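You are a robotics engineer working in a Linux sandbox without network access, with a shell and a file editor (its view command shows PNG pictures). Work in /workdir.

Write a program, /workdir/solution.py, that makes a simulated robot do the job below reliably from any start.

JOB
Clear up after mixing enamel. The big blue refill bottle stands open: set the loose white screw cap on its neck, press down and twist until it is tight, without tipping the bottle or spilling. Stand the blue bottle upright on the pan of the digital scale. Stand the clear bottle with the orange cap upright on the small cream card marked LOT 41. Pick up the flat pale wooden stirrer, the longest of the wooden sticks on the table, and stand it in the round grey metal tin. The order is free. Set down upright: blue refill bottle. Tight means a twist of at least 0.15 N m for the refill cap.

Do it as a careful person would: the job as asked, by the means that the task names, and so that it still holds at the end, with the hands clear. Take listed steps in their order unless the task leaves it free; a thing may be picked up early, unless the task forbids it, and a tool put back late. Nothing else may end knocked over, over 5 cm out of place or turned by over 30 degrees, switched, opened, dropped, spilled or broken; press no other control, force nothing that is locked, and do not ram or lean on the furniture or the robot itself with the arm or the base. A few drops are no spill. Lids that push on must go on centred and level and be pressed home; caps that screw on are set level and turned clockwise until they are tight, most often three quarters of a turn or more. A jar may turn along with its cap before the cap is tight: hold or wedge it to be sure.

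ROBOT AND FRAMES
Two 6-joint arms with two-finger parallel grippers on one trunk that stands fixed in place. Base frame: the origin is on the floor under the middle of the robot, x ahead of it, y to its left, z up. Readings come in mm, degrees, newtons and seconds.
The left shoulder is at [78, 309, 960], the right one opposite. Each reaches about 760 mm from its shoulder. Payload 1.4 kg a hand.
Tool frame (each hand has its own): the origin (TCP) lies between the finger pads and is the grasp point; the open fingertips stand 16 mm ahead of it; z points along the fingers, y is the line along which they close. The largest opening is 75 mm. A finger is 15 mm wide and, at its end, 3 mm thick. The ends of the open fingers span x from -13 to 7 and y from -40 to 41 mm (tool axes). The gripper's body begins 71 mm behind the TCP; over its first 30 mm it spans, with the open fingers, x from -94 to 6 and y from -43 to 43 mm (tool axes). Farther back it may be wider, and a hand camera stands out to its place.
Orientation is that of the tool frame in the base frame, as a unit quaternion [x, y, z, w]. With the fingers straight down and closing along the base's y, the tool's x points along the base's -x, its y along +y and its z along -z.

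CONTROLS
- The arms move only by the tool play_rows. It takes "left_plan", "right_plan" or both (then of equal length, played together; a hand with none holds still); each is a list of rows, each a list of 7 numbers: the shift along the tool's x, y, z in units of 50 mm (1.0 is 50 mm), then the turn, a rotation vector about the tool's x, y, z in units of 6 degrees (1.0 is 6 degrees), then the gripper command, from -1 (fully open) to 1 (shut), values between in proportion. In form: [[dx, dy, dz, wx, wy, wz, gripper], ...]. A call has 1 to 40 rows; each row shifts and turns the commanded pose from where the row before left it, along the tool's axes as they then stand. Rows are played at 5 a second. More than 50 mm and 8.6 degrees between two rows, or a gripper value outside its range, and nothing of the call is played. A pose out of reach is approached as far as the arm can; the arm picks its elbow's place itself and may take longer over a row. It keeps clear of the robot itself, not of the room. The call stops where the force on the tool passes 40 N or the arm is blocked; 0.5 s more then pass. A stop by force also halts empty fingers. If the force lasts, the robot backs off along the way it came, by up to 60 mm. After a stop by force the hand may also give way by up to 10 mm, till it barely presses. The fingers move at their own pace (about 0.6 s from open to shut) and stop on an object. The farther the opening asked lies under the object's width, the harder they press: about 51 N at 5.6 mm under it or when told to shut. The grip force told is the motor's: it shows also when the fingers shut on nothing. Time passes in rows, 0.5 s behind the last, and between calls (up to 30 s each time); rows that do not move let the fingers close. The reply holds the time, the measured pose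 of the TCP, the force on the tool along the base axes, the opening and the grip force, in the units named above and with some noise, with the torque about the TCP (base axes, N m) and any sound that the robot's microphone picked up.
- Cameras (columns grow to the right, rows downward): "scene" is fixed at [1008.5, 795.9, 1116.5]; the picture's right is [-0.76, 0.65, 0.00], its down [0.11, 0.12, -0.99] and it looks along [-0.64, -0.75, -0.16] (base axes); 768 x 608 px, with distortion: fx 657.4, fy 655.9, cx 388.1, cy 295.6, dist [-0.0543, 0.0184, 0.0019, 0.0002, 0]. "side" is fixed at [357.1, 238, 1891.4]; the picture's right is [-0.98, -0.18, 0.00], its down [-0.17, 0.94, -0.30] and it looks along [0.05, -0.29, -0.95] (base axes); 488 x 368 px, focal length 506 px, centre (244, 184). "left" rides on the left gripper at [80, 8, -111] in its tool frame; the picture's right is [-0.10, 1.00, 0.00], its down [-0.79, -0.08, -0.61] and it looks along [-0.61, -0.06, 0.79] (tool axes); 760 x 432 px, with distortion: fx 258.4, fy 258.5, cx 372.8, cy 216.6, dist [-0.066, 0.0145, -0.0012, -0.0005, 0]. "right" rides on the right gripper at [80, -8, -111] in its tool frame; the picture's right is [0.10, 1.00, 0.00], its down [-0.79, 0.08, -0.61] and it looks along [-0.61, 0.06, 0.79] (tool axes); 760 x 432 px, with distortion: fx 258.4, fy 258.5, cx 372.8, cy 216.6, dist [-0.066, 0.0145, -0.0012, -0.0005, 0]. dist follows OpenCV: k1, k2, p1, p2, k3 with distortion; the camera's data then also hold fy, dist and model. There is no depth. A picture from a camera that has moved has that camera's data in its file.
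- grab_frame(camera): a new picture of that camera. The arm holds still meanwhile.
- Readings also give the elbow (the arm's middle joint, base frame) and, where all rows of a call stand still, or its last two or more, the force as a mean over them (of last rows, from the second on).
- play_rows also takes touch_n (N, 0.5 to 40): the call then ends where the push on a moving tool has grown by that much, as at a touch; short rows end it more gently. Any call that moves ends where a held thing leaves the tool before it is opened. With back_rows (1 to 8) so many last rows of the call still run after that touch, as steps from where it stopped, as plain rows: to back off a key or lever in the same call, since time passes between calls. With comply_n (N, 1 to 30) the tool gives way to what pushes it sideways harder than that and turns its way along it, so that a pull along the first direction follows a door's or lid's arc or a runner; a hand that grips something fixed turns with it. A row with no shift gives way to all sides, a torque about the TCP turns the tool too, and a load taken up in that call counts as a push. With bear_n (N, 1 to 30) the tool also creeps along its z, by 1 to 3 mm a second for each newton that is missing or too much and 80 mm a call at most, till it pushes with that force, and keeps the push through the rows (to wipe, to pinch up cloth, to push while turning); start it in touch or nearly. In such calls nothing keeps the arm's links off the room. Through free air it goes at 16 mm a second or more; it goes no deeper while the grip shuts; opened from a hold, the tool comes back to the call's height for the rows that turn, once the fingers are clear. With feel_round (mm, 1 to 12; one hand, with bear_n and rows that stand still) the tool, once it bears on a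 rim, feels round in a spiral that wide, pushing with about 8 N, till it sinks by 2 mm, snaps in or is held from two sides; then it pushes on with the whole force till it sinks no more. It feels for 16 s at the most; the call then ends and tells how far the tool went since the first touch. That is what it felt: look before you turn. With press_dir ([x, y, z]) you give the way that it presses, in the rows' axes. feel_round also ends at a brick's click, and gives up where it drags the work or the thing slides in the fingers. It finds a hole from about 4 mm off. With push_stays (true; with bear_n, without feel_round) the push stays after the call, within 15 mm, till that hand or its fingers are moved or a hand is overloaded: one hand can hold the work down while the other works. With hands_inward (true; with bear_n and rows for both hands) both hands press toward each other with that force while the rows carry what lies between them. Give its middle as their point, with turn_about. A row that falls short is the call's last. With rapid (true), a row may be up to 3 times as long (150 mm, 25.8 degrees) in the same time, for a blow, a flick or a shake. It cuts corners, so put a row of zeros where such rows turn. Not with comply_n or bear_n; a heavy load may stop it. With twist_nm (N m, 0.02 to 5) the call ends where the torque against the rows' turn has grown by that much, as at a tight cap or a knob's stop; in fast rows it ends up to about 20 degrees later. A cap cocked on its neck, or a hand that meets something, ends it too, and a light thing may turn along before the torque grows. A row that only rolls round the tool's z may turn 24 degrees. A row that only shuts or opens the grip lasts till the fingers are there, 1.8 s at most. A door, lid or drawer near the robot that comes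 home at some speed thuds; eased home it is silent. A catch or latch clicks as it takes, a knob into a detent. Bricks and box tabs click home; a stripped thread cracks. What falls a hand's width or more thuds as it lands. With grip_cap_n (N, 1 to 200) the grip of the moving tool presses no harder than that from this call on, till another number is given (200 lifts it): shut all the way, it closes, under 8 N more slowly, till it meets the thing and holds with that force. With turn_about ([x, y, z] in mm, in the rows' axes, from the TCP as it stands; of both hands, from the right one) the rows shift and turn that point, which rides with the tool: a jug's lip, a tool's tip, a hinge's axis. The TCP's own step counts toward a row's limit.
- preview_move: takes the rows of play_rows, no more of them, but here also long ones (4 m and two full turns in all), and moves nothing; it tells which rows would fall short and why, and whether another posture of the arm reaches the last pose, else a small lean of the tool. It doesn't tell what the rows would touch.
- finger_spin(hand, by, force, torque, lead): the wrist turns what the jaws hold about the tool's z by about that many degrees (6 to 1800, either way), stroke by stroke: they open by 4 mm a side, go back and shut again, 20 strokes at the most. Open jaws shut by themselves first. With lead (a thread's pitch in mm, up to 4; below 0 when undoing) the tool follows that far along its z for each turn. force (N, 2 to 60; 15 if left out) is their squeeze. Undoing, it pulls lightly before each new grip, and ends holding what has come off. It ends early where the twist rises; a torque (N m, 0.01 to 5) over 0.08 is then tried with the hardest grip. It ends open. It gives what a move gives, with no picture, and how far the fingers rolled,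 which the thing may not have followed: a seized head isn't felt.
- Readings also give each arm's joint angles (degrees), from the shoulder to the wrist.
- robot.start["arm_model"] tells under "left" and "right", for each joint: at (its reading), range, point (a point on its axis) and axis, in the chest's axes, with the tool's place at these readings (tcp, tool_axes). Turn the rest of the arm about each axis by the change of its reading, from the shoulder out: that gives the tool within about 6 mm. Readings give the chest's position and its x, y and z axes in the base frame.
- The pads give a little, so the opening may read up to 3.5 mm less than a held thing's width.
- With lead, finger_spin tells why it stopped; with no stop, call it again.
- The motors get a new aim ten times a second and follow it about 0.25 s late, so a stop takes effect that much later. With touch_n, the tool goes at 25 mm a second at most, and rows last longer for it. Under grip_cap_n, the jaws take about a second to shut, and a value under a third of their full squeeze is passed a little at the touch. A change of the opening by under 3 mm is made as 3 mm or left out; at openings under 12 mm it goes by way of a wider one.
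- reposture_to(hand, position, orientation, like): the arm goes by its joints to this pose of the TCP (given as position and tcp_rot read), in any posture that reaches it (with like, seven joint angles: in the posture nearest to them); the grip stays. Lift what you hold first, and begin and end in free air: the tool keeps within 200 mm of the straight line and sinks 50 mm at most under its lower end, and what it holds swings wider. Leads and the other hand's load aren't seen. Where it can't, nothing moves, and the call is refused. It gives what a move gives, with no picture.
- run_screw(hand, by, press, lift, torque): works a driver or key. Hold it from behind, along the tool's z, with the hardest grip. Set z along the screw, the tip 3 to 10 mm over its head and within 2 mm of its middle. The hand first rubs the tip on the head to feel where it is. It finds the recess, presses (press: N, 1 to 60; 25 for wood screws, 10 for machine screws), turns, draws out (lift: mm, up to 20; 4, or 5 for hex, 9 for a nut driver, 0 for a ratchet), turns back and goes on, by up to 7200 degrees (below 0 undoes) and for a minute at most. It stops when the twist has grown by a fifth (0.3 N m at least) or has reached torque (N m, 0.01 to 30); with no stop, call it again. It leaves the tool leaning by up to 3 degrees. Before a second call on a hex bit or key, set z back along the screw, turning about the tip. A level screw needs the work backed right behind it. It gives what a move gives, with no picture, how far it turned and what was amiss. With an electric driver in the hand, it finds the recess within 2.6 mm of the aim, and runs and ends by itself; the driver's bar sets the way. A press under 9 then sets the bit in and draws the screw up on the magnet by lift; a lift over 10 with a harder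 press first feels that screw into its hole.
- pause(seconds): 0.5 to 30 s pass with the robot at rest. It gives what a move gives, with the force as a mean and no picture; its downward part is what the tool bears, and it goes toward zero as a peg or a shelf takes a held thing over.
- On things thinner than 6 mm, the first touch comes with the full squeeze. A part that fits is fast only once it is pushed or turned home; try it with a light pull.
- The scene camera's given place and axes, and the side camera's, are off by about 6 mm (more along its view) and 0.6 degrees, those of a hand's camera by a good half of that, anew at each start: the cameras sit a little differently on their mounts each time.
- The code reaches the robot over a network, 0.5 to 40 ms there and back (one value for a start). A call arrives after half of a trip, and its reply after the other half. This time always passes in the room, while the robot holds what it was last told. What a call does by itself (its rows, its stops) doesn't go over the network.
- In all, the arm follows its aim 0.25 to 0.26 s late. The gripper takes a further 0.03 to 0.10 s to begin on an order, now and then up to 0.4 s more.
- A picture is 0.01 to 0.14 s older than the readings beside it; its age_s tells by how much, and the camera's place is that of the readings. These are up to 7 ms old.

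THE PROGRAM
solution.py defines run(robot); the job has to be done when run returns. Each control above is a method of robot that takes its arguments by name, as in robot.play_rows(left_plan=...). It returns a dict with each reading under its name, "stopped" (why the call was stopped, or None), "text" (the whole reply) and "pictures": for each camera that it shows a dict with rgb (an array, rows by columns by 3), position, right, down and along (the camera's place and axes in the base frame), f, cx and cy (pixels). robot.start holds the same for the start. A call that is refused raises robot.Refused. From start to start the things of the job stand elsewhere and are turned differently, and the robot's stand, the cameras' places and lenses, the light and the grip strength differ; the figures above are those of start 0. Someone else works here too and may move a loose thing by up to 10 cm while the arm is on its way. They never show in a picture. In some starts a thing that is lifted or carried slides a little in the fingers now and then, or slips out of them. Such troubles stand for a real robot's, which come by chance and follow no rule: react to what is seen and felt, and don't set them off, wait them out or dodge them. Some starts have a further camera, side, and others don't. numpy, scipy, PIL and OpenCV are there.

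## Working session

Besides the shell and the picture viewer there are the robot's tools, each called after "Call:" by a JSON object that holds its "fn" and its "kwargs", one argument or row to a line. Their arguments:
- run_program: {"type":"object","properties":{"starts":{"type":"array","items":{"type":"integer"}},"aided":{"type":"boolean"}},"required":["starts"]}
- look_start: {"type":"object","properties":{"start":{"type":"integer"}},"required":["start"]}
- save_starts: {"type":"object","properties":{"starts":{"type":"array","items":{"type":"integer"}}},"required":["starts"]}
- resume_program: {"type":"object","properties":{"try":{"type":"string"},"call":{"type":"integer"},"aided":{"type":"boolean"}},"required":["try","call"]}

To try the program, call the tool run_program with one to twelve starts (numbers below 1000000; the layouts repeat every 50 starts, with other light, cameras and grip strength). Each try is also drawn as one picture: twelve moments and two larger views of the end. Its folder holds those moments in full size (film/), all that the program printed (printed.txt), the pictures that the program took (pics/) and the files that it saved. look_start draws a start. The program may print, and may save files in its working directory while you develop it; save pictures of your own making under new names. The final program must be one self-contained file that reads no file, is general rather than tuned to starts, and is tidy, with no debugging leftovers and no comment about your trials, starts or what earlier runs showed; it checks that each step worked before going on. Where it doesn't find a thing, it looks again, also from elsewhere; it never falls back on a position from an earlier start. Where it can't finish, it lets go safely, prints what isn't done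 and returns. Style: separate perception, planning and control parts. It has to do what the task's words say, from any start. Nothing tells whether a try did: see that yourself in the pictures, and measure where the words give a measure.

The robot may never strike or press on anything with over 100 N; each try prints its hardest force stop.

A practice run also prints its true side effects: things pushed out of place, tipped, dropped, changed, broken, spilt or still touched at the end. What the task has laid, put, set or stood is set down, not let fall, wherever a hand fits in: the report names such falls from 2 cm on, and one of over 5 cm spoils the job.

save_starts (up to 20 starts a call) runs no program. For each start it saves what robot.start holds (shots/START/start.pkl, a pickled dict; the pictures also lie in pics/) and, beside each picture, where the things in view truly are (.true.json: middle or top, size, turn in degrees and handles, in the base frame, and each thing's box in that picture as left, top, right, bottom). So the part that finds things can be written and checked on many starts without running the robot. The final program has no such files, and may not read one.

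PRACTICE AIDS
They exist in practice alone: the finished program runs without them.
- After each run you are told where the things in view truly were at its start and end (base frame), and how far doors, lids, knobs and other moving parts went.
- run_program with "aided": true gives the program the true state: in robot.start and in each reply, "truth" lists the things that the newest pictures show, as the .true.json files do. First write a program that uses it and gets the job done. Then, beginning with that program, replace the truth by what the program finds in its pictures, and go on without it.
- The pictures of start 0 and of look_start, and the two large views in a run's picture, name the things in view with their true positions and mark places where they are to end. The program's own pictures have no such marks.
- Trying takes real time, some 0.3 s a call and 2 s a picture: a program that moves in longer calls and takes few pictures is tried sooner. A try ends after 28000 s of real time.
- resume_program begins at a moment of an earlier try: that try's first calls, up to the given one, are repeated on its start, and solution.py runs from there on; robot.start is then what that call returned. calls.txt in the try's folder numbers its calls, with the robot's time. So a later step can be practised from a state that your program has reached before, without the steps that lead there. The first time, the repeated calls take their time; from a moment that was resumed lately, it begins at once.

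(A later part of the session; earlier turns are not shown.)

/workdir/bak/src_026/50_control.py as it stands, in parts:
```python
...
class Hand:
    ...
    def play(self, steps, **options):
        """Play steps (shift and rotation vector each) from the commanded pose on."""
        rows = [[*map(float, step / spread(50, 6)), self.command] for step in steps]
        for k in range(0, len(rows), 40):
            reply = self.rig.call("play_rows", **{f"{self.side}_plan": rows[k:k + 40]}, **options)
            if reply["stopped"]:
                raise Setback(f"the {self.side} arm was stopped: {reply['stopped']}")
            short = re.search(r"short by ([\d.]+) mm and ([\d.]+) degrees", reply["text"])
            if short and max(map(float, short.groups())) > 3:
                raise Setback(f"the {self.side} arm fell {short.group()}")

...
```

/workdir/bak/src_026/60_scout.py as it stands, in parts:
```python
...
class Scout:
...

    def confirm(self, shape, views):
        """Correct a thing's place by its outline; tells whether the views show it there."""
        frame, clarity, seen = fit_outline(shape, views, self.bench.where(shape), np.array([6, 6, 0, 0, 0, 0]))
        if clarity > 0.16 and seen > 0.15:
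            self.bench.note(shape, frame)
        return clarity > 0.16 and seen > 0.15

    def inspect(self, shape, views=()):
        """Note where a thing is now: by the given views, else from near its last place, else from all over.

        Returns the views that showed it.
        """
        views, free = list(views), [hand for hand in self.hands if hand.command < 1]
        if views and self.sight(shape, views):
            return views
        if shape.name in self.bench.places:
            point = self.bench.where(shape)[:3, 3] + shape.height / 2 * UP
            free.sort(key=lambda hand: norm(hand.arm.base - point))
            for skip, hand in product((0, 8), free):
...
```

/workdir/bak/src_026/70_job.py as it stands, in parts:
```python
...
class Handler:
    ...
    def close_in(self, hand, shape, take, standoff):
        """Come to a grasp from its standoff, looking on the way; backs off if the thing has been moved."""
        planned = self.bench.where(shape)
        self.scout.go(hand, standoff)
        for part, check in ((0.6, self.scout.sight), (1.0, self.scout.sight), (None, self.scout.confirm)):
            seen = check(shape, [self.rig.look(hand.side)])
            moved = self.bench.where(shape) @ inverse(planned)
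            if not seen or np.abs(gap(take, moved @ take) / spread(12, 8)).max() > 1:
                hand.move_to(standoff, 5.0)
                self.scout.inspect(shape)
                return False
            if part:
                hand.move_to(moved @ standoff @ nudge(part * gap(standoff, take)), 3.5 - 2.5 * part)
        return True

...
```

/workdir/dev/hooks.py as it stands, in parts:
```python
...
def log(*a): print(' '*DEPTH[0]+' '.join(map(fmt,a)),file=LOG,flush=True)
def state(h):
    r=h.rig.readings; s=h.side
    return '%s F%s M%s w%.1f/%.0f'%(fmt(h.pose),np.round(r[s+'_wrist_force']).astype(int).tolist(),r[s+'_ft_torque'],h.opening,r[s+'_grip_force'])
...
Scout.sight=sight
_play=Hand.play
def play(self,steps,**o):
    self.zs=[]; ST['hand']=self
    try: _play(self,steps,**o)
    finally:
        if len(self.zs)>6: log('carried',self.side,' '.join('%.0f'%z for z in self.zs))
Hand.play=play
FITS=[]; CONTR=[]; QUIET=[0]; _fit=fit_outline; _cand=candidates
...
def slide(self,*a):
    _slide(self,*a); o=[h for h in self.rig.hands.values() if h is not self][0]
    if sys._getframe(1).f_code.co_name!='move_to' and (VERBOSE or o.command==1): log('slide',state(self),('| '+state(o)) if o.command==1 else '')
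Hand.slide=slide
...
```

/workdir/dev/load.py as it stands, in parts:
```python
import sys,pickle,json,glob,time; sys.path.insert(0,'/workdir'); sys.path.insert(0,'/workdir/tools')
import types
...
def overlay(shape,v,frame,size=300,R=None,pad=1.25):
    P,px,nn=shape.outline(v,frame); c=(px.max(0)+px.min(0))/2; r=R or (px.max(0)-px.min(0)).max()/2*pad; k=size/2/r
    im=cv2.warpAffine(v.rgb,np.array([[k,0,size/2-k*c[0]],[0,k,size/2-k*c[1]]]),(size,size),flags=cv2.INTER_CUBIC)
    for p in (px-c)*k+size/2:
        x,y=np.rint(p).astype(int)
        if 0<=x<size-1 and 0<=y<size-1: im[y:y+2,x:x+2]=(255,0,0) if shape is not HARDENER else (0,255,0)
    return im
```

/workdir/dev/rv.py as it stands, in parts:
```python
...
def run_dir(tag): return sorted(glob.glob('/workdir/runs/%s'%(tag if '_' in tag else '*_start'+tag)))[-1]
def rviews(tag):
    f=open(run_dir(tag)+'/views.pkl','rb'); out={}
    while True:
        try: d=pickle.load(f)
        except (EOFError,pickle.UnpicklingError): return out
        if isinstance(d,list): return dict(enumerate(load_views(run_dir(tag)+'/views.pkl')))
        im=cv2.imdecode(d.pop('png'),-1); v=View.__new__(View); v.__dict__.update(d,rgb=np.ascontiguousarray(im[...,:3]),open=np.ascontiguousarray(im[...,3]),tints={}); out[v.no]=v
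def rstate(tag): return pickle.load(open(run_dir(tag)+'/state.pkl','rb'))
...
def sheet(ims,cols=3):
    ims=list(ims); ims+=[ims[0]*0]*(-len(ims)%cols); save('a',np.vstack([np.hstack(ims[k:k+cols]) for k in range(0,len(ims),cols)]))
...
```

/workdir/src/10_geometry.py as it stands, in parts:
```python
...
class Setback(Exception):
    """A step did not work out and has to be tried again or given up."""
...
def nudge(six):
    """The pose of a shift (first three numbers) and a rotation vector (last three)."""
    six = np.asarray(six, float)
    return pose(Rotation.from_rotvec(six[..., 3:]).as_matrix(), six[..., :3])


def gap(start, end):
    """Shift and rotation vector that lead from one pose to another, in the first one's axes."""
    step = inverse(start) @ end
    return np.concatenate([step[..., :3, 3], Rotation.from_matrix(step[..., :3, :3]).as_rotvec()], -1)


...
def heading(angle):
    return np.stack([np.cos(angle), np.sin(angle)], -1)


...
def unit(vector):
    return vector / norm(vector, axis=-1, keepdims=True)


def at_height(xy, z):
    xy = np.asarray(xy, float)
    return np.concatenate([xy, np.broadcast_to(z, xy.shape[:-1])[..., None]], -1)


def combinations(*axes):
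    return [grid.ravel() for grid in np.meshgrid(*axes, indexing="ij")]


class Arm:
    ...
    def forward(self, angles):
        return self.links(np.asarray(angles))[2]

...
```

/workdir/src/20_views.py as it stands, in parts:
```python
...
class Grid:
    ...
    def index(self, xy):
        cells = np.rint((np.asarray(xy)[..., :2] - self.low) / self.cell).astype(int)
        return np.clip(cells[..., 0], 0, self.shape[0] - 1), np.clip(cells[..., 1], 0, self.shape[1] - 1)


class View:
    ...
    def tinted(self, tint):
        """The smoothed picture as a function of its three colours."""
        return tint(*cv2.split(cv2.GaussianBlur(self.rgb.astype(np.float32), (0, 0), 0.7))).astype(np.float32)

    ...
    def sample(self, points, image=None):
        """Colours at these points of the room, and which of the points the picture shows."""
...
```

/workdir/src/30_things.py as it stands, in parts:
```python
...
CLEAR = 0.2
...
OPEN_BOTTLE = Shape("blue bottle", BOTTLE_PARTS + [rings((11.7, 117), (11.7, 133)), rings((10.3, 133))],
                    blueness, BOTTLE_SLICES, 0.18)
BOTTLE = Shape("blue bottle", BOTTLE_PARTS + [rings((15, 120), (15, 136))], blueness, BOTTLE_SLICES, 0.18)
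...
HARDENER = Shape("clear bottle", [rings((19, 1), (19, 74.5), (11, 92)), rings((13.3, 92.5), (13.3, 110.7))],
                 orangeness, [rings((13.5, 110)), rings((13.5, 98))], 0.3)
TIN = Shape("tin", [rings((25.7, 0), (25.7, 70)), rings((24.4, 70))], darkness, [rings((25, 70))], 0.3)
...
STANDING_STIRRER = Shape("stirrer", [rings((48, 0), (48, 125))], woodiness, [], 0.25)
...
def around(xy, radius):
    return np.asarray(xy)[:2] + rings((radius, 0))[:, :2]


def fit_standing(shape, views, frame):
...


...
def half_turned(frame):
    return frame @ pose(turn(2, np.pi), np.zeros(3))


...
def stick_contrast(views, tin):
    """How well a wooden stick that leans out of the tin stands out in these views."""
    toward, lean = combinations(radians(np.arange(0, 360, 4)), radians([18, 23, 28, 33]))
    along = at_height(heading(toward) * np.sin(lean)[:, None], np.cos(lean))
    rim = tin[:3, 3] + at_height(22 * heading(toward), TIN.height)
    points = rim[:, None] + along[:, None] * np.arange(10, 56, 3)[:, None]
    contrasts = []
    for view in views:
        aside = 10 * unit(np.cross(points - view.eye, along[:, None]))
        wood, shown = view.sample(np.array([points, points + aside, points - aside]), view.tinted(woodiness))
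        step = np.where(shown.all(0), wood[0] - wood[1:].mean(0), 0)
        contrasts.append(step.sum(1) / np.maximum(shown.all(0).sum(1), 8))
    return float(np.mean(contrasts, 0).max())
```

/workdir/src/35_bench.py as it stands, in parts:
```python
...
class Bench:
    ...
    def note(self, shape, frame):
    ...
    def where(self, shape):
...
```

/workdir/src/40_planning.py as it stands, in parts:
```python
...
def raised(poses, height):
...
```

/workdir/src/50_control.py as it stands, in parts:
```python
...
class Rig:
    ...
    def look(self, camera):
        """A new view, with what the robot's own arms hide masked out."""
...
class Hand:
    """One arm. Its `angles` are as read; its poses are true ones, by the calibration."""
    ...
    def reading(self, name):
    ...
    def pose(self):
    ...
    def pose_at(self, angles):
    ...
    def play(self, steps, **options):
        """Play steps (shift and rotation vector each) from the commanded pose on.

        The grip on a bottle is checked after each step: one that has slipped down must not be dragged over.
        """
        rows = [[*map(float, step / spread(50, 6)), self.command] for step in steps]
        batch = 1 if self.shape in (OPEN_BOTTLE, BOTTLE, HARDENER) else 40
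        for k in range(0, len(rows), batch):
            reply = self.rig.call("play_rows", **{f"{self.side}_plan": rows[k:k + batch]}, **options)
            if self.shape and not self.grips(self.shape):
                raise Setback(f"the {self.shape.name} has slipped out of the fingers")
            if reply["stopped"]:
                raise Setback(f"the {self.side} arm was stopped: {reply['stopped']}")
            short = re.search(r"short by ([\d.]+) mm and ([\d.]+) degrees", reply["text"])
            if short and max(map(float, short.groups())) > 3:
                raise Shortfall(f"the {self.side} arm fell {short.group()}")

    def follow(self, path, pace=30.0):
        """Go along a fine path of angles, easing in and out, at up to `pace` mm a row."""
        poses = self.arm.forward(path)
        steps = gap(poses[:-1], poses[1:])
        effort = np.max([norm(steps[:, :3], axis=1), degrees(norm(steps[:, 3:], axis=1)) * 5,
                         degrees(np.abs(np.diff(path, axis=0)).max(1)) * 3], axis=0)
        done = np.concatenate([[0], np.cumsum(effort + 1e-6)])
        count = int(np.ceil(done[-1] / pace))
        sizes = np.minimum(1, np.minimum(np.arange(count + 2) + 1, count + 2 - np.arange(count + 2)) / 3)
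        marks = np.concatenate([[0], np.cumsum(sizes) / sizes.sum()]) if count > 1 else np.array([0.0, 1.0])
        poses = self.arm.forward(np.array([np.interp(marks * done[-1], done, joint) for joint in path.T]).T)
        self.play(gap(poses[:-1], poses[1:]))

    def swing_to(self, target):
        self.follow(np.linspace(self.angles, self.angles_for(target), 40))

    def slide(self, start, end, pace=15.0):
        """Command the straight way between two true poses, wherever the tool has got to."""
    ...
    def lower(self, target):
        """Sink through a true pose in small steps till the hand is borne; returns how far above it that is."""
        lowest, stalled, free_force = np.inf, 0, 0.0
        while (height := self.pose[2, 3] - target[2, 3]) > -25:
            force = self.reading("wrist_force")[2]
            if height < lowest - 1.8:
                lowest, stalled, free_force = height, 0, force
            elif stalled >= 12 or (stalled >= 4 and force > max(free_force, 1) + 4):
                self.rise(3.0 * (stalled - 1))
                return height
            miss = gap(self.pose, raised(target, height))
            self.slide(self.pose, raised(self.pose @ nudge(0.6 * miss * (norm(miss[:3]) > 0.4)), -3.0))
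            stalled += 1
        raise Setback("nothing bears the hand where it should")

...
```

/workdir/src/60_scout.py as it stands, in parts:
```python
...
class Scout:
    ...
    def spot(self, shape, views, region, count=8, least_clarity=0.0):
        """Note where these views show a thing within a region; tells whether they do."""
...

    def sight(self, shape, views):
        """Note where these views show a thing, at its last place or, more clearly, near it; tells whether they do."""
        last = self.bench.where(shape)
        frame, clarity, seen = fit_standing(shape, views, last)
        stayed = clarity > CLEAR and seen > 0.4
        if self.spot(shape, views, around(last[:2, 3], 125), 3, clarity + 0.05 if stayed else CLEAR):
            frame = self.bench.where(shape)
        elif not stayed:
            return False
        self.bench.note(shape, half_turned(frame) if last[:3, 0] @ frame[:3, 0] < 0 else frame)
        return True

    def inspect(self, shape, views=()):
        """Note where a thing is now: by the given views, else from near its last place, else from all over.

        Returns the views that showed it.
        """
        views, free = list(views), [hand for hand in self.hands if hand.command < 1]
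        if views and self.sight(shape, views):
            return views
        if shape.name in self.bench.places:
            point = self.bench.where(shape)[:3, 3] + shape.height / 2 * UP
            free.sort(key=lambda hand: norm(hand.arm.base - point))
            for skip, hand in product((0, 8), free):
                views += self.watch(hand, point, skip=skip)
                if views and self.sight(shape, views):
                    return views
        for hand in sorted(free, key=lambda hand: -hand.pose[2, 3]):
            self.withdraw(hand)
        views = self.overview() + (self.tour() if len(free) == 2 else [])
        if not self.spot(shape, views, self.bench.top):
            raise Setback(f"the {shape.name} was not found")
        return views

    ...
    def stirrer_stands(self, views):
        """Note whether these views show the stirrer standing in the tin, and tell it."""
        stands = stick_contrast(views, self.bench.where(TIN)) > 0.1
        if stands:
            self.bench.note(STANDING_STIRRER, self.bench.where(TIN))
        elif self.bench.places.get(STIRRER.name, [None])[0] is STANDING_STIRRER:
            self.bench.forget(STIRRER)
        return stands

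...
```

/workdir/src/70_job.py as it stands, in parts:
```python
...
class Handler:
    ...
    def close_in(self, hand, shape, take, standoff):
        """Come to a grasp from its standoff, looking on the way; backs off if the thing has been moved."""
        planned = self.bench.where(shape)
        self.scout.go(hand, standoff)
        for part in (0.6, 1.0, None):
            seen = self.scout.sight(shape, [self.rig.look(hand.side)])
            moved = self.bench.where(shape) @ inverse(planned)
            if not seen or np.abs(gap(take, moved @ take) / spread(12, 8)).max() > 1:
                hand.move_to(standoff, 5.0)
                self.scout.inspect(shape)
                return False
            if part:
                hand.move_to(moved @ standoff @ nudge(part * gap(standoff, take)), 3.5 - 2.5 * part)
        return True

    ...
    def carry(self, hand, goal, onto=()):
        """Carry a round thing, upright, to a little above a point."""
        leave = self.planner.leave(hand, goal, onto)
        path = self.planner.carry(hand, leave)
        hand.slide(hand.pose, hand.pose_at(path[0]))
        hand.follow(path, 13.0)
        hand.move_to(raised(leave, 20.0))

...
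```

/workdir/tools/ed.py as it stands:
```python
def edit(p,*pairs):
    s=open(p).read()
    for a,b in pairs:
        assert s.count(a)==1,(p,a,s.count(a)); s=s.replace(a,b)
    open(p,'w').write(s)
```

```bash
cd /workdir && python3 tools/sl.py 027; grep -h "carried" runs/027_start8/log.txt runs/027_start47/log.txt | cut -c1-200; grep -n "stirrer" runs/027_start6/log.txt | cut -c1-220 | tail -42
```

```text
027_start20 
  close_bottle seat_cap held1.8/0@0.31 low8 held1.1/0@0.34 low-4 tighten_cap stroke(n18 0.07) stroke(n15 0.04 0.11 0.18 0.29 0.47) capz120.2 t2 
  put_away clear held4.3/3@0.31 low-1 
  put_away stirrer sc8.4 low-1 held0.0/0@0.00 in_tin  0.49 (0.99 0.00)  
  put_away blue held1.4/0@0.33 low-1 review blue review stirrer in_tin  0.66 (0.66)  review clear recover 
  END calls 402 time 500.20 cpu 47.70 MB 454
027_start35 
  close_bottle stand blue bottle f # held0.7/0@0.43 low-0 seat_cap held0.9/0@0.31 low8 held0.5/0@0.28 low8 held0.0/0@0.27 low-2 tighten_cap stroke(n18 0.06) stroke(n16 0.12 0.22 0.24 0.30 0.46) capz121.3 t1 
  put_away blue held0.7/0@0.41 cf0.21/1.3 low-3 SHIFTED blue (v53) 9.14 
  put_away clear held4.8/0@0.33 low-1 
  put_away stirrer sc5.9 low-0 lay low-1 low-2 *look right v70 NOT LOCATED TRUE [739.0, -258.0, 923.0] tilt 180 yaw -121.0* held1.1/0@0.41 *look right v73 NOT LOCATED* in_tin  0.88 (1.01 0.86)  review blue review stirrer in_tin  0.90 (0.90)  review clear recover 
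  END calls 576 time 656.50 cpu 50.26 MB 408
027_start47 
  close_bottle stand blue bottle f # held0.6/0@0.40 low-1 seat_cap held0.3/0@0.30 low9 held0.8/0@0.27 low-2 tighten_cap stroke(n18 0.06) stroke(n16 0.11 0.21 0.26 0.32 0.41) capz121.3 t2 
  put_away blue held0.5/0@0.31 low-1 SHIFTED blue (v51) 12.73 
  put_away stirrer sc7.1 low-4 lay low-0 low2 *look right v61 NOT LOCATED TRUE [739.0, -230.0, 924.0] tilt 180 yaw -45.0* held4.7/0@0.44 *look right v64 NOT LOCATED* *look left v65 NOT LOCATED* in_tin  0.66 (0.70 0.74)  
  put_away clear held1.8/0@0.34 cf0.05/1.6 SHIFTED card (v70 v71) 97.44 held5.0/0@0.32 low-2 review blue review stirrer in_tin  0.76 (0.76)  review clear recover 
  END calls 584 time 683.40 cpu 48.07 MB 550
027_start6 
  close_bottle stand blue bottle f # held0.8/0@0.39 low-1 seat_cap held0.8/0@0.35 low9 held0.3/0@0.34 low8 held0.0/0@0.32 low9 held0.9/0@0.35 low-1 tighten_cap stroke(n18 0.04) stroke(n15 0.03 0.10 0.17 0.31 0.56) capz119.6 t1 
  put_away blue held0.6/0@0.37 low-0 SHIFTED blue (v55) 11.85 
  put_away clear held4.8/0@0.30 low-2 
  put_away stirrer sc5.7 low-1 lay low-0 SHIFTED stirrer (v70) 27.74 SHIFTED stirrer (v71) 27.20 MOVED SHIFTED stirrer (v74) 25.86 SHIFTED stirrer (v75) 25.89 MOVED SHIFTED stirrer (v78) 27.74 SHIFTED stirrer (v79) 27.52 MOVED SHIFTED stirrer (v82) 27.19 SHIFTED stirrer (v83) 27.20 MOVED **! pick the stirrer does not stay where it was seen** recover review blue review stirrer in_tin  0.19 (0.19)  review clear recover 
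  END calls 638 time 738.70 cpu 60.32 MB 418
027_start8 
  close_bottle stand blue bottle f # held1.0/0@0.40 low-1 seat_cap held1.5/0@0.27 low-1 tighten_cap stroke(n18 0.05) stroke(n16 0.10 0.21 0.29 0.28 0.67) capz119.6 t1 
  put_away stirrer sc5.1 low0 held10.0/0@0.41 in_tin  0.52 (0.66 0.49)  
  put_away blue held0.3/0@0.36 low-1 SHIFTED blue (v59) 9.07 
  put_away clear held3.6/0@0.32 low-1 review blue review stirrer in_tin  0.67 (0.67)  review clear recover 
  END calls 473 time 576.20 cpu 47.33 MB 400
   carried left 22 22 23 22 21 22 21 22 21 21 20 19 18 19 20 20 21 20 20
   carried left 26 30 41 46 46 47 48 49 49 50 51 51 52 52 52 54 53 54 55 55 56 55
   carried right 21 25 25 26 26 27 27 27 27 29 30 29 30
   carried left 22 22 26 27 27 27 28 28 28 30 30 29 30
   carried left 20 29 28 29 31 31 38 36 55 53 53 54 55 56 57 57 57 58 59 59 60 61 61 61
   carried right 23 31 29 30 30 30 30 31 31 32 32 32
   carried right 19 19 19 19 19 19 19 19 20 19
492:    fit stirrer (v70) <572.1 -251.6 760.2|0.0 0.0 y-60> -> <572.4 -252.0 760.2|0.0 0.0 y-60> 0.45 0.69 TRUE [564.0, -250.0, 762.0] tilt 90 yaw 30.0
493:    find stirrer (v70) <586.0 -275.6 760.2|0.0 0.0 y120> clar (0.52 0.42 0.30) contr (0.55 0.48 0.41) TRUE [564.0, -250.0, 762.0] tilt 90 yaw 30.0
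494:    SHIFTED stirrer (v70) 27.74 <586.0 -275.6 760.2|0.0 0.0 y-60> TRUE [564.0, -250.0, 762.0] tilt 90 yaw 30.0
496:    > inspect stirrer #568 t626 c47
500:     fit stirrer (v71) <586.0 -275.6 760.2|0.0 0.0 y-60> -> <586.2 -276.0 760.2|0.0 0.0 y-60> 0.32 1.00 TRUE [564.0, -250.0, 762.0] tilt 90 yaw 30.0
501:     find stirrer (v71) <572.7 -251.9 760.2|0.0 0.0 y120> clar (0.46 0.33 0.29) contr (0.88 0.68 0.66) TRUE [564.0, -250.0, 762.0] tilt 90 yaw 30.0
502:     SHIFTED stirrer (v71) 27.20 <572.7 -251.9 760.2|0.0 0.0 y-60> TRUE [564.0, -250.0, 762.0] tilt 90 yaw 30.0
508:   > close_in right stirrer <548.3 -209.4 784.2|0.0 -0.0 y-60> <548.3 -209.4 846.2|0.0 -0.0 y-60> #572 t634 c48
511:    fit stirrer (v72) <572.7 -251.9 760.2|0.0 0.0 y-60> -> <572.1 -251.6 760.2|0.0 0.0 y-60> 0.52 0.76 TRUE [564.0, -250.0, 762.0] tilt 90 yaw 30.0
514:    fit stirrer (v73) <572.1 -251.6 760.2|0.0 0.0 y-60> -> <572.2 -251.7 760.2|0.0 0.0 y-60> 0.52 0.71 TRUE [564.0, -250.0, 762.0] tilt 90 yaw 30.0
517:    fit stirrer (v74) <572.2 -251.7 760.2|0.0 0.0 y-60> -> <572.2 -251.5 760.2|0.0 0.0 y-60> 0.44 0.71 TRUE [564.0, -250.0, 762.0] tilt 90 yaw 30.0
518:    find stirrer (v74) <585.1 -274.1 760.2|0.0 0.0 y120> clar (0.50 0.41 0.29) contr (0.59 0.53 0.45) TRUE [564.0, -250.0, 762.0] tilt 90 yaw 30.0
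519:    SHIFTED stirrer (v74) 25.86 <585.1 -274.1 760.2|0.0 0.0 y-60> TRUE [564.0, -250.0, 762.0] tilt 90 yaw 30.0
521:    > inspect stirrer #587 t652 c51
525:     fit stirrer (v75) <585.1 -274.1 760.2|0.0 0.0 y-60> -> <584.7 -273.1 760.2|0.0 0.0 y-60> 0.34 1.00 TRUE [564.0, -250.0, 762.0] tilt 90 yaw 30.0
526:     find stirrer (v75) <572.5 -251.5 760.2|0.0 0.0 y120> clar (0.45 0.31 0.32) contr (0.88 0.66 0.66) TRUE [564.0, -250.0, 762.0] tilt 90 yaw 30.0
527:     SHIFTED stirrer (v75) 25.89 <572.5 -251.5 760.2|0.0 0.0 y-60> TRUE [564.0, -250.0, 762.0] tilt 90 yaw 30.0
533:   > close_in right stirrer <548.1 -209.0 784.2|0.0 -0.0 y-60> <548.1 -209.0 846.2|0.0 -0.0 y-60> #591 t660 c52
536:    fit stirrer (v76) <572.5 -251.5 760.2|0.0 0.0 y-60> -> <572.6 -252.3 760.2|0.0 0.0 y-60> 0.51 0.73 TRUE [564.0, -250.0, 762.0] tilt 90 yaw 30.0
539:    fit stirrer (v77) <572.6 -252.3 760.2|0.0 0.0 y-60> -> <572.4 -251.9 760.2|0.0 0.0 y-60> 0.52 0.72 TRUE [564.0, -250.0, 762.0] tilt 90 yaw 30.0
542:    fit stirrer (v78) <572.4 -251.9 760.2|0.0 0.0 y-60> -> <572.4 -251.9 760.2|0.0 0.0 y-60> 0.45 0.71 TRUE [564.0, -250.0, 762.0] tilt 90 yaw 30.0
543:    find stirrer (v78) <586.2 -276.0 760.2|0.0 0.0 y120> clar (0.52 0.41 0.31) contr (0.56 0.49 0.41) TRUE [564.0, -250.0, 762.0] tilt 90 yaw 30.0
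544:    SHIFTED stirrer (v78) 27.74 <586.2 -276.0 760.2|0.0 0.0 y-60> TRUE [564.0, -250.0, 762.0] tilt 90 yaw 30.0
546:    > inspect stirrer #604 t677 c54
550:     fit stirrer (v79) <586.2 -276.0 760.2|0.0 0.0 y-60> -> <586.2 -276.0 760.2|0.0 0.0 y-60> 0.33 1.00 TRUE [564.0, -250.0, 762.0] tilt 90 yaw 30.0
551:     find stirrer (v79) <572.6 -252.0 760.2|0.0 0.0 y120> clar (0.46 0.34 0.30) contr (0.88 0.68 0.66) TRUE [564.0, -250.0, 762.0] tilt 90 yaw 30.0
552:     SHIFTED stirrer (v79) 27.52 <572.6 -252.0 760.2|0.0 0.0 y-60> TRUE [564.0, -250.0, 762.0] tilt 90 yaw 30.0
558:   > close_in right stirrer <548.3 -209.5 784.2|0.0 -0.0 y-60> <548.3 -209.5 846.2|0.0 -0.0 y-60> #608 t685 c55
561:    fit stirrer (v80) <572.6 -252.0 760.2|0.0 0.0 y-60> -> <572.4 -252.0 760.2|0.0 0.0 y-60> 0.52 0.76 TRUE [564.0, -250.0, 762.0] tilt 90 yaw 30.0
564:    fit stirrer (v81) <572.4 -252.0 760.2|0.0 0.0 y-60> -> <572.4 -252.0 760.2|0.0 0.0 y-60> 0.52 0.71 TRUE [564.0, -250.0, 762.0] tilt 90 yaw 30.0
567:    fit stirrer (v82) <572.4 -252.0 760.2|0.0 0.0 y-60> -> <572.4 -251.7 760.2|0.0 0.0 y-60> 0.46 0.69 TRUE [564.0, -250.0, 762.0] tilt 90 yaw 30.0
568:    find stirrer (v82) <585.9 -275.5 760.2|0.0 0.0 y120> clar (0.53 0.42 0.32) contr (0.61 0.55 0.46) TRUE [564.0, -250.0, 762.0] tilt 90 yaw 30.0
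569:    SHIFTED stirrer (v82) 27.19 <585.9 -275.5 760.2|0.0 0.0 y-60> TRUE [564.0, -250.0, 762.0] tilt 90 yaw 30.0
571:    > inspect stirrer #619 t701 c58
575:     fit stirrer (v83) <585.9 -275.5 760.2|0.0 0.0 y-60> -> <585.9 -275.5 760.2|0.0 0.0 y-60> 0.33 1.00 TRUE [564.0, -250.0, 762.0] tilt 90 yaw 30.0
576:     find stirrer (v83) <572.6 -251.8 760.2|0.0 0.0 y120> clar (0.46 0.30 0.30) contr (0.87 0.67 0.65) TRUE [564.0, -250.0, 762.0] tilt 90 yaw 30.0
577:     SHIFTED stirrer (v83) 27.20 <572.6 -251.8 760.2|0.0 0.0 y-60> TRUE [564.0, -250.0, 762.0] tilt 90 yaw 30.0
580:  ! pick the stirrer does not stay where it was seen
581: ! stirrer_to_tin the stirrer does not stay where it was seen
582:! put_away the stirrer does not stay where it was seen
598:> review stirrer #628 t718 c59
599: > in_place stirrer #628 t718 c59
```

```bash
cd /workdir && grep -n -B30 "SHIFTED blue" runs/027_start47/log.txt | cut -c1-190 | grep -v "find\|look"; cat > /tmp/a.py <<'E'
import sys,re; sys.path.insert(0,'/workdir/dev')
from rv import *
for tag in sorted(glob.glob('runs/02[47]_*')):
    tag=tag.split('/')[-1]; V=rviews(tag); D=rstate(tag); L=open(run_dir(tag)+'/log.txt').read().splitlines(); out=[]
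    tin=D['states'][max(D['states'])]['places']['tin'][1]
    for i,l in enumerate(L):
        if l.strip().startswith('> inspect tin #'):
            k=next(j for j in range(i,len(L)) if L[j].strip().startswith('< inspect'))
            views=[V[int(x)] for x in re.findall(r'v(\d+)',L[k])]; t=views[-1].note['truth'].get('wooden stirrer')
            out.append('%s%.2f'%('+' if t and t['centre'][2]>800 else '-',stick_contrast(views,tin)))
    print(tag,*out)
E
python3 /tmp/a.py
```

```text
290-    slide <664.3 31.3 865.7|45.0 -18.3 y156> F[-2, 0, -2] M[-0.02, -0.03, 0.04] w55.3/24 
291-    slide <664.8 31.1 865.4|45.2 -18.4 y156> F[3, 0, -1] M[0.03, 0.04, 0.0] w55.3/24 
292-    slide <664.1 31.3 861.7|44.6 -18.3 y157> F[-10, 4, -3] M[-0.01, -0.1, 0.01] w55.3/24 
293-    slide <664.2 30.6 861.1|44.7 -18.4 y156> F[-8, 4, -1] M[-0.02, 0.03, -0.01] w55.3/24 
294-    slide <665.4 30.8 861.1|45.0 -18.6 y156> F[3, -3, 0] M[0.06, 0.11, 0.03] w55.3/24 
295-    slide <665.7 29.0 860.6|45.3 -18.5 y156> F[-2, 2, 1] M[0.08, 0.19, -0.01] w55.3/25 
296-    slide <666.5 30.6 860.9|45.4 -18.5 y156> F[-2, 2, -1] M[-0.05, -0.01, 0.05] w55.3/24 
297-    slide <666.3 29.7 860.6|45.4 -18.7 y156> F[4, -3, 0] M[0.1, 0.17, 0.0] w55.3/25 
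298-    slide <666.6 30.0 859.9|45.3 -18.7 y156> F[-6, 2, 1] M[0.04, 0.11, 0.03] w55.3/24 
299-    slide <667.0 30.7 859.6|45.6 -18.6 y156> F[-8, 3, 1] M[-0.07, -0.01, 0.08] w55.3/24 
300-    slide <666.1 28.5 860.1|45.4 -18.6 y156> F[5, -1, 1] M[-0.02, 0.11, -0.06] w55.3/24 
301-    slide <666.5 29.5 859.9|45.4 -18.6 y156> F[5, -2, 2] M[-0.03, 0.13, -0.06] w55.3/24 
302-    slide <666.9 30.1 859.6|45.6 -18.7 y156> F[3, -2, 2] M[0.01, 0.17, 0.03] w55.3/24 
303-    slide <666.6 29.4 859.3|45.6 -18.5 y156> F[0, 0, 1] M[-0.07, -0.08, -0.04] w55.3/24 
304-    slide <666.6 30.2 859.4|45.5 -18.6 y156> F[5, -2, 2] M[0.01, 0.04, 0.01] w55.3/24 
305-    slide <666.0 30.3 858.7|45.4 -18.6 y156> F[-5, 3, 1] M[-0.12, -0.13, -0.03] w55.3/24 
306-    slide <666.0 29.9 858.6|45.4 -18.6 y156> F[-1, 1, 2] M[-0.11, 0.04, -0.01] w55.3/24 
307-    slide <665.2 29.4 858.4|45.3 -18.5 y156> F[-5, 2, 2] M[0.03, -0.08, -0.02] w55.3/24 
308-    slide <665.4 29.6 858.5|45.2 -18.6 y156> F[6, -3, 5] M[-0.01, 0.23, -0.06] w55.3/24 
309-    slide <665.8 30.8 858.4|45.2 -18.4 y156> F[1, 0, 2] M[-0.02, 0.03, -0.05] w55.3/24 
310-    slide <665.7 30.8 858.2|45.2 -18.4 y156> F[-1, 0, 3] M[-0.12, -0.09, 0.06] w55.3/24 
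311-    slide <665.8 30.7 858.4|45.3 -18.5 y156> F[7, -3, 2] M[-0.1, 0.04, 0.0] w55.3/24 
312-    slide <649.4 38.6 859.8|40.1 -16.6 y156> F[-10, 4, -1] M[-0.07, -0.16, 0.05] w55.3/24 
313-   < lower <663.5 31.5 859.7|44.6 -18.3 y156> = -1.37 <649.4 38.6 859.8|40.1 -16.6 y156> F[-10, 4, -1] M[-0.07, -0.16, 0.05] w55.3/24
314-   > let_go left #382 t441 c35
315-    < open_to 75 = None <650.2 39.1 861.3|40.3 -16.3 y156> F[-7, 3, -1] M[-0.06, -0.03, -0.01] w75.0/0
316-    slide <577.3 70.3 936.4|40.0 -16.1 y156> F[8, -3, 0] M[-0.05, -0.04, -0.04] w75.0/0 
318-   > inspect blue bottle (v51) #385 t444 c35
319-    fit blue bottle (v51) <661.7 32.3 778.8|0.0 0.0 y-24> -> <650.3 37.9 778.8|0.0 0.0 y-24> 0.35 1.00 TRUE [646.0, 39.0, 844.0] tilt 0 yaw 122.0
320:    SHIFTED blue bottle (v51) 12.73 <650.3 37.9 778.8|0.0 0.0 y-24> TRUE [646.0, 39.0, 844.0] tilt 0 yaw 122.0
024_start20 -0.18 +0.68 +0.73 +0.68 +0.67
024_start26 -0.11 +0.59
024_start35 -0.32 +0.47 +0.38 +0.41 +0.39
024_start47 -0.20 +0.85 +0.85 +0.79 +0.79
024_start6 -0.17 +0.69 +0.68 +0.66 +0.69
024_start8 -0.11 -0.13 -0.10 +0.91 +0.94
027_start20 -0.16 +0.66
027_start35 -0.29 +0.90
027_start47 -0.22 +0.76
027_start6 -0.22 -0.19
027_start8 -0.12 +0.67
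```

```bash
cd /workdir && cat > /tmp/a.py <<'E'
import sys,re; sys.path.insert(0,'/workdir/dev')
from rv import *
def sc(views, tin, mode):
    toward, lean = combinations(radians(np.arange(0, 360, 3)), radians([18, 23, 28, 33]))
    along = at_height(heading(toward) * np.sin(lean)[:, None], np.cos(lean))
    rim = tin[:3, 3] + at_height(22 * heading(toward), TIN.height)
    points = rim[:, None] + along[:, None] * np.arange(-9 if mode&4 else 10, 56, 3)[:, None]
    contrasts = []
    for view in views:
        aside = (8 if mode&2 else 10) * unit(np.cross(points - view.eye, along[:, None]))
        wood, shown = view.sample(np.array([points, points + aside, points - aside]), view.tinted(woodiness))
        step = np.where(shown.all(0), wood[0] - (wood[1:].max(0) if mode&1 else wood[1:].mean(0)), 0)
        contrasts.append(step.sum(1) / np.maximum(shown.all(0).sum(1), 8))
    return float(np.mean(contrasts, 0).max())
R=[];ims=[]
for tag in sorted(glob.glob('runs/02[47]_*')):
    tag=tag.split('/')[-1]; V=rviews(tag); D=rstate(tag); L=open(run_dir(tag)+'/log.txt').read().splitlines(); out=[]
    tin=D['states'][max(D['states'])]['places']['tin'][1]; last=None
    for i,l in enumerate(L):
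        if l.strip().startswith('> inspect tin #') or (l.strip().startswith('in_tin') and '< inspect' not in L[i-1]):
            k=i if 'in_tin' in l else next(j for j in range(i,len(L)) if L[j].strip().startswith('< inspect'))
            views=[V[int(x)] for x in re.findall(r'v(\d+)',L[k])]; t=views[-1].note['truth'].get('wooden stirrer')
            pos=bool(t and t['centre'][2]>800); R.append((pos,[sc(views,tin,m) for m in (0,1,3,5,7)]))
            if tag.endswith('35') and pos!=last: ims.append(overlay(STANDING_STIRRER,views[0],tin,330)); last=pos
P=np.array([r[1] for r in R if r[0]]); N=np.array([r[1] for r in R if not r[0]])
np.set_printoptions(precision=2); print(np.sort(P,0)[:4],np.sort(N,0)[-3:]); sheet(ims,4)
E
python3 /tmp/a.py
```

```text
[[0.39 0.37 0.35 0.31 0.3 ]
 [0.4  0.38 0.35 0.32 0.31]
 [0.41 0.38 0.36 0.33 0.33]
 [0.41 0.41 0.38 0.34 0.33]] [[0.23 0.1  0.09 0.06 0.05]
 [0.3  0.11 0.09 0.06 0.06]
 [0.32 0.11 0.1  0.06 0.06]]
```

View /workdir/view/a.png

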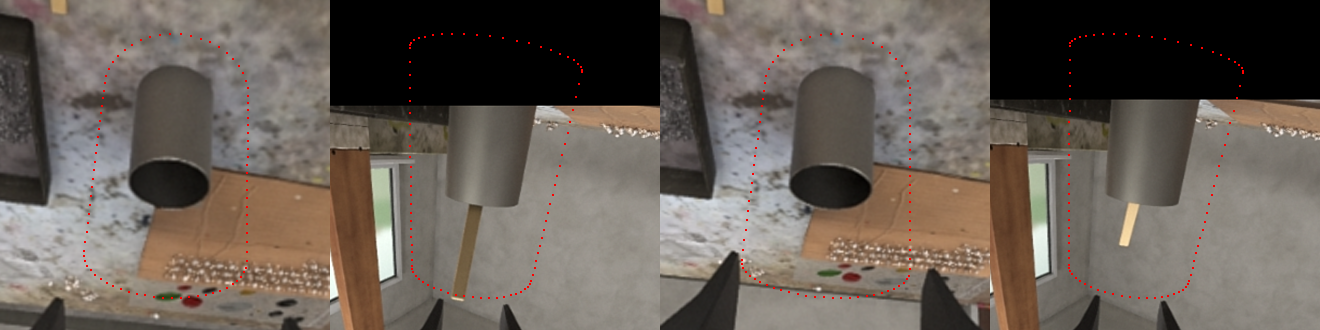

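```bash
cd /workdir && cat > /tmp/e.py <<'E'
import sys; sys.path.insert(0,'/workdir/tools')
from ed import edit
edit('src/30_things.py',
('radians(np.arange(0, 360, 4)), radians([18','radians(np.arange(0, 360, 3)), radians([18'),
('np.arange(10, 56, 3)','np.arange(-9, 56, 3)'),
('wood[1:].mean(0)','wood[1:].max(0)'))
s=open('src/60_scout.py').read()
a=s.index('    def sight(self'); b=s.index('    def inspect(self')
s=s[:a]+'''    def confirm(self, shape, views):
        """Correct a thing's place by its outline; returns how clearly the views show it there, or zero."""
        frame, clarity, seen = fit_standing(shape, views, self.bench.where(shape))
        if clarity < CLEAR or seen < 0.4:
            return 0.0
        self.bench.note(shape, frame)
        return clarity

    def sight(self, shape, views):
        """Note where these views show a thing, at its last place or near it; tells whether they do."""
        clarity, last = self.confirm(shape, views), self.bench.where(shape)
        if not self.spot(shape, views, around(last[:2, 3], 125), 3, max(1.25 * clarity, CLEAR)):
            return clarity > 0
        if last[:3, 0] @ self.bench.where(shape)[:3, 0] < 0:
            self.bench.note(shape, half_turned(self.bench.where(shape)))
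        return True

'''+s[b:]
s=s.replace("clarity, last = self.confirm(shape, views), self.bench.where(shape)","clarity = self.confirm(shape, views)\n        last = self.bench.where(shape)")
open('src/60_scout.py','w').write(s)
edit('src/60_scout.py',('self.bench.where(TIN)) > 0.1','self.bench.where(TIN)) > 0.15'))
s=open('src/50_control.py').read()
a=s.index('    def follow(self'); b=s.index('    def swing_to(self')
s=s[:a]+'''    def spaced(self, path, pace):
        """Angles along a fine path, up to `pace` mm apart and closer at its ends."""
        poses = self.arm.forward(path)
        steps = gap(poses[:-1], poses[1:])
        effort = np.max([norm(steps[:, :3], axis=1), degrees(norm(steps[:, 3:], axis=1)) * 5,
                         degrees(np.abs(np.diff(path, axis=0)).max(1)) * 3], axis=0)
        done = np.concatenate([[0], np.cumsum(effort + 1e-6)])
        count = int(np.ceil(done[-1] / pace))
        sizes = np.minimum(1, np.minimum(np.arange(count + 2) + 1, count + 2 - np.arange(count + 2)) / 3)
        marks = np.concatenate([[0], np.cumsum(sizes) / sizes.sum()]) if count > 1 else np.array([0.0, 1.0])
        return np.array([np.interp(marks * done[-1], done, joint) for joint in path.T]).T

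    def follow(self, path, pace=30.0):
        """Go along a fine path of angles, easing in and out, at up to `pace` mm a row."""
        poses = self.arm.forward(self.spaced(path, pace))
        self.play(gap(poses[:-1], poses[1:]))

    def convey(self, path):
        """Carry a thing along a path of angles step by step, so that a slip is felt before it is dragged over."""
        poses = self.pose_at(self.spaced(path, 13.0))
        for here, ahead in zip(poses, poses[1:]):
            self.slide(here, raised(ahead, 0.4 * (here[2, 3] - self.pose[2, 3])), 30.0)

'''+s[b:]
a=s.index('        lowest, stalled, free_force'); b=s.index('        raise Setback("nothing bears')
s=s[:a]+'''        lowest, free_force, stalled = np.inf, 0.0, []
        while (height := self.pose[2, 3] - target[2, 3]) > -25:
            force = self.reading("wrist_force")[2]
            if height < lowest - 1.8:
                lowest, free_force, stalled = height, max(force, 1), []
            elif len(stalled) >= (4 if height < 2 or force > free_force + 4 else 12):
                self.slide(self.pose, self.pose @ nudge(-np.sum(stalled[1:], 0)))
                return height
            miss = gap(self.pose, raised(target, height))
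            ahead = raised(self.pose @ nudge(0.6 * miss * (norm(miss[:3]) > 0.4)), -3.0)
            stalled.append(gap(self.pose, ahead))
            self.slide(self.pose, ahead)
'''+s[b:]
open('src/50_control.py','w').write(s)
edit('src/50_control.py',
('''        """Play steps (shift and rotation vector each) from the commanded pose on.

        The grip on a bottle is checked after each step: one that has slipped down must not be dragged over.
        """
''','''        """Play steps (shift and rotation vector each) from the commanded pose on."""
'''),
('''        batch = 1 if self.shape in (OPEN_BOTTLE, BOTTLE, HARDENER) else 40
''',''),('len(rows), batch)','len(rows), 40)'),('rows[k:k + batch]','rows[k:k + 40]'))
edit('src/70_job.py',
('''        for part in (0.6, 1.0, None):
            seen = self.scout.sight(shape, [self.rig.look(hand.side)])
''','''        for part, check in ((0.6, self.scout.sight), (1.0, self.scout.sight), (None, self.scout.confirm)):
            seen = check(shape, [self.rig.look(hand.side)])
'''),
('hand.follow(path, 13.0)','hand.convey(path)'))
edit('dev/hooks.py',
('''_play=Hand.play
def play(self,steps,**o):
    self.zs=[]; ST['hand']=self
    try: _play(self,steps,**o)
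    finally:
        if len(self.zs)>6: log('carried',self.side,' '.join('%.0f'%z for z in self.zs))
Hand.play=play''','''_convey=Hand.convey
def convey(self,path):
    self.zs=[]; ST['hand']=self
    try: _convey(self,path)
    finally: log('carried',self.side,' '.join('%.0f'%z for z in self.zs),state(self)); ST['hand']=None
Hand.convey=convey'''),
("co_name!='move_to'","co_name not in('move_to','convey')"))
E
python3 /tmp/e.py && ./build.sh dev/hooks.py
```

```text
(no output)
```

Call:
{"fn": "run_program", "kwargs": {
  "starts": [6,47,2,3,4,7],
  "aided": true
}}

```text
start 6: the program ran to its end; ended at 641 s after 551 calls; force stops 0; side effects: none; picture: runs/028_start6/film.png
truly, at the start (base frame, mm): blue refill bottle middle [478.0, 317.0, 826.0], turned 16.0 degrees; digital scale pan top [612.0, 80.0, 778.0], turned 90.0 degrees; hardener bottle middle [608.0, -99.0, 814.0], turned -122.0 degrees; lot card middle [413.0, -58.0, 760.0], turned 146.0 degrees; wooden stirrer middle [620.0, -230.0, 762.0], turned 90.0 degrees; stick tin middle [720.0, -123.0, 795.0], turned 29.0 degrees; bottle cap middle [608.0, -99.0, 864.0], turned -122.0 degrees
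truly, at the end (base frame, mm): blue refill bottle middle [616.0, 78.0, 844.0], turned -7.0 degrees; digital scale pan top [612.0, 80.0, 778.0], turned 90.0 degrees; hardener bottle middle [415.0, -54.0, 815.0], turned -107.0 degrees; lot card middle [413.0, -58.0, 760.0], turned 146.0 degrees; wooden stirrer middle [737.0, -124.0, 825.0], turned -90.0 degrees; stick tin middle [720.0, -123.0, 795.0], turned 29.0 degrees
truly, parts that move: digital scale tare button slides from 0 (shut) to 2 (open) mm: -0 at the start, -0 to -0 on the way, -0 at the end; spray button slides from 0 (shut) to 5 (open) mm: -0 at the start, -0 to -0 on the way, -0 at the end
The job is done.

start 47: the program ran to its end; ended at 700 s after 563 calls; force stops 0; side effects: none; picture: runs/028_start47/film.png
truly, at the start (base frame, mm): blue refill bottle middle [438.0, 244.0, 826.0], turned 140.0 degrees; digital scale pan top [662.0, 30.0, 778.0], turned 90.0 degrees; hardener bottle middle [415.0, -102.0, 814.0], turned -114.0 degrees; lot card middle [510.0, -60.0, 760.0], turned -180.0 degrees; wooden stirrer middle [670.0, -280.0, 762.0], turned 90.0 degrees; stick tin middle [741.0, -229.0, 795.0], turned -113.0 degrees; bottle cap middle [415.0, -102.0, 864.0], turned -114.0 degrees
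truly, at the end (base frame, mm): blue refill bottle middle [665.0, 30.0, 844.0], turned 116.0 degrees; digital scale pan top [662.0, 30.0, 778.0], turned 90.0 degrees; hardener bottle middle [512.0, -59.0, 815.0], turned -115.0 degrees; lot card middle [510.0, -60.0, 760.0], turned -180.0 degrees; wooden stirrer middle [726.0, -223.0, 824.0], turned -111.0 degrees; stick tin middle [741.0, -229.0, 795.0], turned -113.0 degrees
truly, parts that move: digital scale tare button slides from 0 (shut) to 2 (open) mm: -0 at the start, -0 to -0 on the way, -0 at the end; spray button slides from 0 (shut) to 5 (open) mm: -0 at the start, -0 to -0 on the way, -0 at the end
Setback: the left arm fell short by 0.0 mm and 4.0 degrees.
The job is done.

start 2: the program ran to its end; ended at 630 s after 524 calls; force stops 0; side effects: none; picture: runs/028_start2/film.png
truly, at the start (base frame, mm): blue refill bottle middle [340.0, 120.0, 826.0], turned 6.0 degrees; digital scale pan top [512.0, 30.0, 778.0], turned 90.0 degrees; hardener bottle middle [282.0, -235.0, 814.0], turned 95.0 degrees; lot card middle [309.0, -34.0, 760.0], turned 7.0 degrees; wooden stirrer middle [520.0, -280.0, 762.0], turned 90.0 degrees; stick tin middle [625.0, -183.0, 795.0], turned -75.0 degrees; bottle cap middle [282.0, -235.0, 864.0], turned 95.0 degrees; digital scale middle [530.0, 30.0, 769.0], turned 90.0 degrees; refill cap middle [490.0, 240.0, 768.0], turned 90.0 degrees; digital scale tare button middle [616.0, 85.0, 779.0], slid to -0.0 (shut 0.0, open 2.0)
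truly, at the end (base frame, mm): blue refill bottle middle [514.0, 27.0, 844.0], turned -5.0 degrees; digital scale pan top [512.0, 30.0, 778.0], turned 90.0 degrees; hardener bottle middle [309.0, -33.0, 815.0], turned 126.0 degrees; lot card middle [309.0, -34.0, 760.0], turned 7.0 degrees; wooden stirrer middle [610.0, -177.0, 828.0], turned -18.0 degrees; stick tin middle [625.0, -183.0, 795.0], turned -75.0 degrees; bottle cap middle [565.0, 430.0, 852.0], turned 90.0 degrees; black enamel bottle middle [565.0, 430.0, 808.0], turned 90.0 degrees; bottle cap middle [625.0, 485.0, 852.0], turned 90.0 degrees; bottle cap middle [620.0, 375.0, 852.0], turned 90.0 degrees
truly, parts that move: digital scale tare button slides from 0 (shut) to 2 (open) mm: -0 at the start, -0 to -0 on the way, -0 at the end; spray button slides from 0 (shut) to 5 (open) mm: -0 at the start, -0 to -0 on the way, -0 at the end
The job is done.

start 3: the program ran to its end; ended at 609 s after 523 calls; force stops 0; side effects: none; picture: runs/028_start3/film.png
truly, at the start (base frame, mm): blue refill bottle middle [429.0, 273.0, 826.0], turned -178.0 degrees; digital scale pan top [512.0, 80.0, 778.0], turned 90.0 degrees; hardener bottle middle [419.0, -174.0, 814.0], turned -86.0 degrees; lot card middle [306.0, 54.0, 760.0], turned 48.0 degrees; wooden stirrer middle [520.0, -230.0, 762.0], turned 90.0 degrees; stick tin middle [520.0, -92.0, 795.0], turned 112.0 degrees; bottle cap middle [419.0, -174.0, 864.0], turned -86.0 degrees; bottle cap middle [565.0, 480.0, 852.0], turned 90.0 degrees; black enamel bottle middle [565.0, 480.0, 808.0], turned 90.0 degrees; digital scale middle [530.0, 80.0, 769.0], turned 90.0 degrees; refill cap middle [490.0,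 290.0, 768.0], turned 90.0 degrees; bottle cap middle [620.0, 425.0, 852.0], turned 90.0 degrees; bottle cap middle [625.0, 535.0, 852.0], turned 90.0 degrees; yellow enamel bottle middle [620.0, 425.0, 808.0], turned 90.0 degrees; white enamel bottle middle [625.0, 535.0, 808.0], turned 90.0 degrees
truly, at the end (base frame, mm): blue refill bottle middle [512.0, 80.0, 844.0], turned 158.0 degrees; digital scale pan top [512.0, 80.0, 778.0], turned 90.0 degrees; hardener bottle middle [305.0, 57.0, 815.0], turned -49.0 degrees; lot card middle [306.0, 54.0, 760.0], turned 48.0 degrees; wooden stirrer middle [518.0, -75.0, 825.0], turned 3.0 degrees; stick tin middle [520.0, -92.0, 795.0], turned 112.0 degrees; bottle cap middle [565.0, 480.0, 852.0], turned 90.0 degrees; black enamel bottle middle [565.0, 480.0, 808.0], turned 90.0 degrees; bottle cap middle [620.0, 425.0, 852.0], turned 90.0 degrees; bottle cap middle [305.0, 57.0, 865.0], turned -49.0 degrees; bottle cap middle [625.0, 535.0, 852.0], turned 90.0 degrees
truly, parts that move: digital scale tare button slides from 0 (shut) to 2 (open) mm: -0 at the start, -0 to -0 on the way, -0 at the end; spray button slides from 0 (shut) to 5 (open) mm: -0 at the start, -0 to -0 on the way, -0 at the end
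The job is done.

start 4: the program ran to its end; ended at 798 s after 639 calls; force stops 0; side effects: none; picture: runs/028_start4/film.png
truly, at the start (base frame, mm): blue refill bottle middle [469.0, 331.0, 826.0], turned -66.0 degrees; digital scale pan top [612.0, 80.0, 778.0], turned 90.0 degrees; hardener bottle middle [578.0, -196.0, 814.0], turned 177.0 degrees; lot card middle [434.0, 47.0, 760.0], turned 175.0 degrees; wooden stirrer middle [620.0, -230.0, 762.0], turned 90.0 degrees; stick tin middle [633.0, -57.0, 795.0], turned 152.0 degrees; bottle cap middle [578.0, -196.0, 864.0], turned 177.0 degrees
truly, at the end (base frame, mm): blue refill bottle middle [395.0, -68.0, 826.0], turned -118.0 degrees; digital scale pan top [612.0, 80.0, 778.0], turned 90.0 degrees; hardener bottle middle [433.0, 50.0, 815.0], turned -166.0 degrees; lot card middle [434.0, 47.0, 760.0], turned 175.0 degrees; wooden stirrer middle [618.0, -67.0, 832.0], turned 0.0 degrees; stick tin middle [633.0, -57.0, 795.0], turned 152.0 degrees; refill cap middle [395.0, -68.0, 891.0], turned 47.0 degrees
truly, parts that move: digital scale tare button slides from 0 (shut) to 2 (open) mm: -0 at the start, -0 to -0 on the way, -0 at the end; spray button slides from 0 (shut) to 5 (open) mm: -0 at the start, -0 to -0 on the way, -0 at the end
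Setback: the cap does not sit on the neck.
Setback: the white cap was not found.
Setback: the white cap was not found.
Setback: the white cap was not found.
Not done: capping the blue bottle tightly; taking the blue bottle to the scale.

start 7: the program ran to its end; ended at 616 s after 517 calls; force stops 0; side effects: none; picture: runs/028_start7/film.png
truly, at the start (base frame, mm): blue refill bottle middle [444.0, 310.0, 826.0], turned -142.0 degrees; digital scale pan top [562.0, 80.0, 778.0], turned 90.0 degrees; hardener bottle middle [378.0, -154.0, 814.0], turned -44.0 degrees; lot card middle [349.0, 69.0, 760.0], turned -17.0 degrees; wooden stirrer middle [570.0, -230.0, 762.0], turned 90.0 degrees; stick tin middle [689.0, -116.0, 795.0], turned 72.0 degrees; bottle cap middle [378.0, -154.0, 864.0], turned -44.0 degrees; bottle cap middle [615.0, 480.0, 852.0], turned 90.0 degrees; digital scale middle [580.0, 80.0, 769.0], turned 90.0 degrees; black enamel bottle middle [615.0, 480.0, 808.0], turned 90.0 degrees; refill cap middle [540.0, 290.0, 768.0], turned 90.0 degrees
truly, at the end (base frame, mm): blue refill bottle middle [563.0, 77.0, 844.0], turned -168.0 degrees; digital scale pan top [562.0, 80.0, 778.0], turned 90.0 degrees; hardener bottle middle [349.0, 71.0, 815.0], turned -17.0 degrees; lot card middle [349.0, 69.0, 760.0], turned -17.0 degrees; wooden stirrer middle [705.0, -121.0, 825.0], turned -106.0 degrees; stick tin middle [689.0, -116.0, 795.0], turned 72.0 degrees; bottle cap middle [615.0, 480.0, 852.0], turned 90.0 degrees; bottle cap middle [349.0, 71.0, 865.0], turned -17.0 degrees
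truly, parts that move: digital scale tare button slides from 0 (shut) to 2 (open) mm: -0 at the start, -0 to -0 on the way, -0 at the end; spray button slides from 0 (shut) to 5 (open) mm: -0 at the start, -0 to -0 on the way, -0 at the end
The job is done.
```

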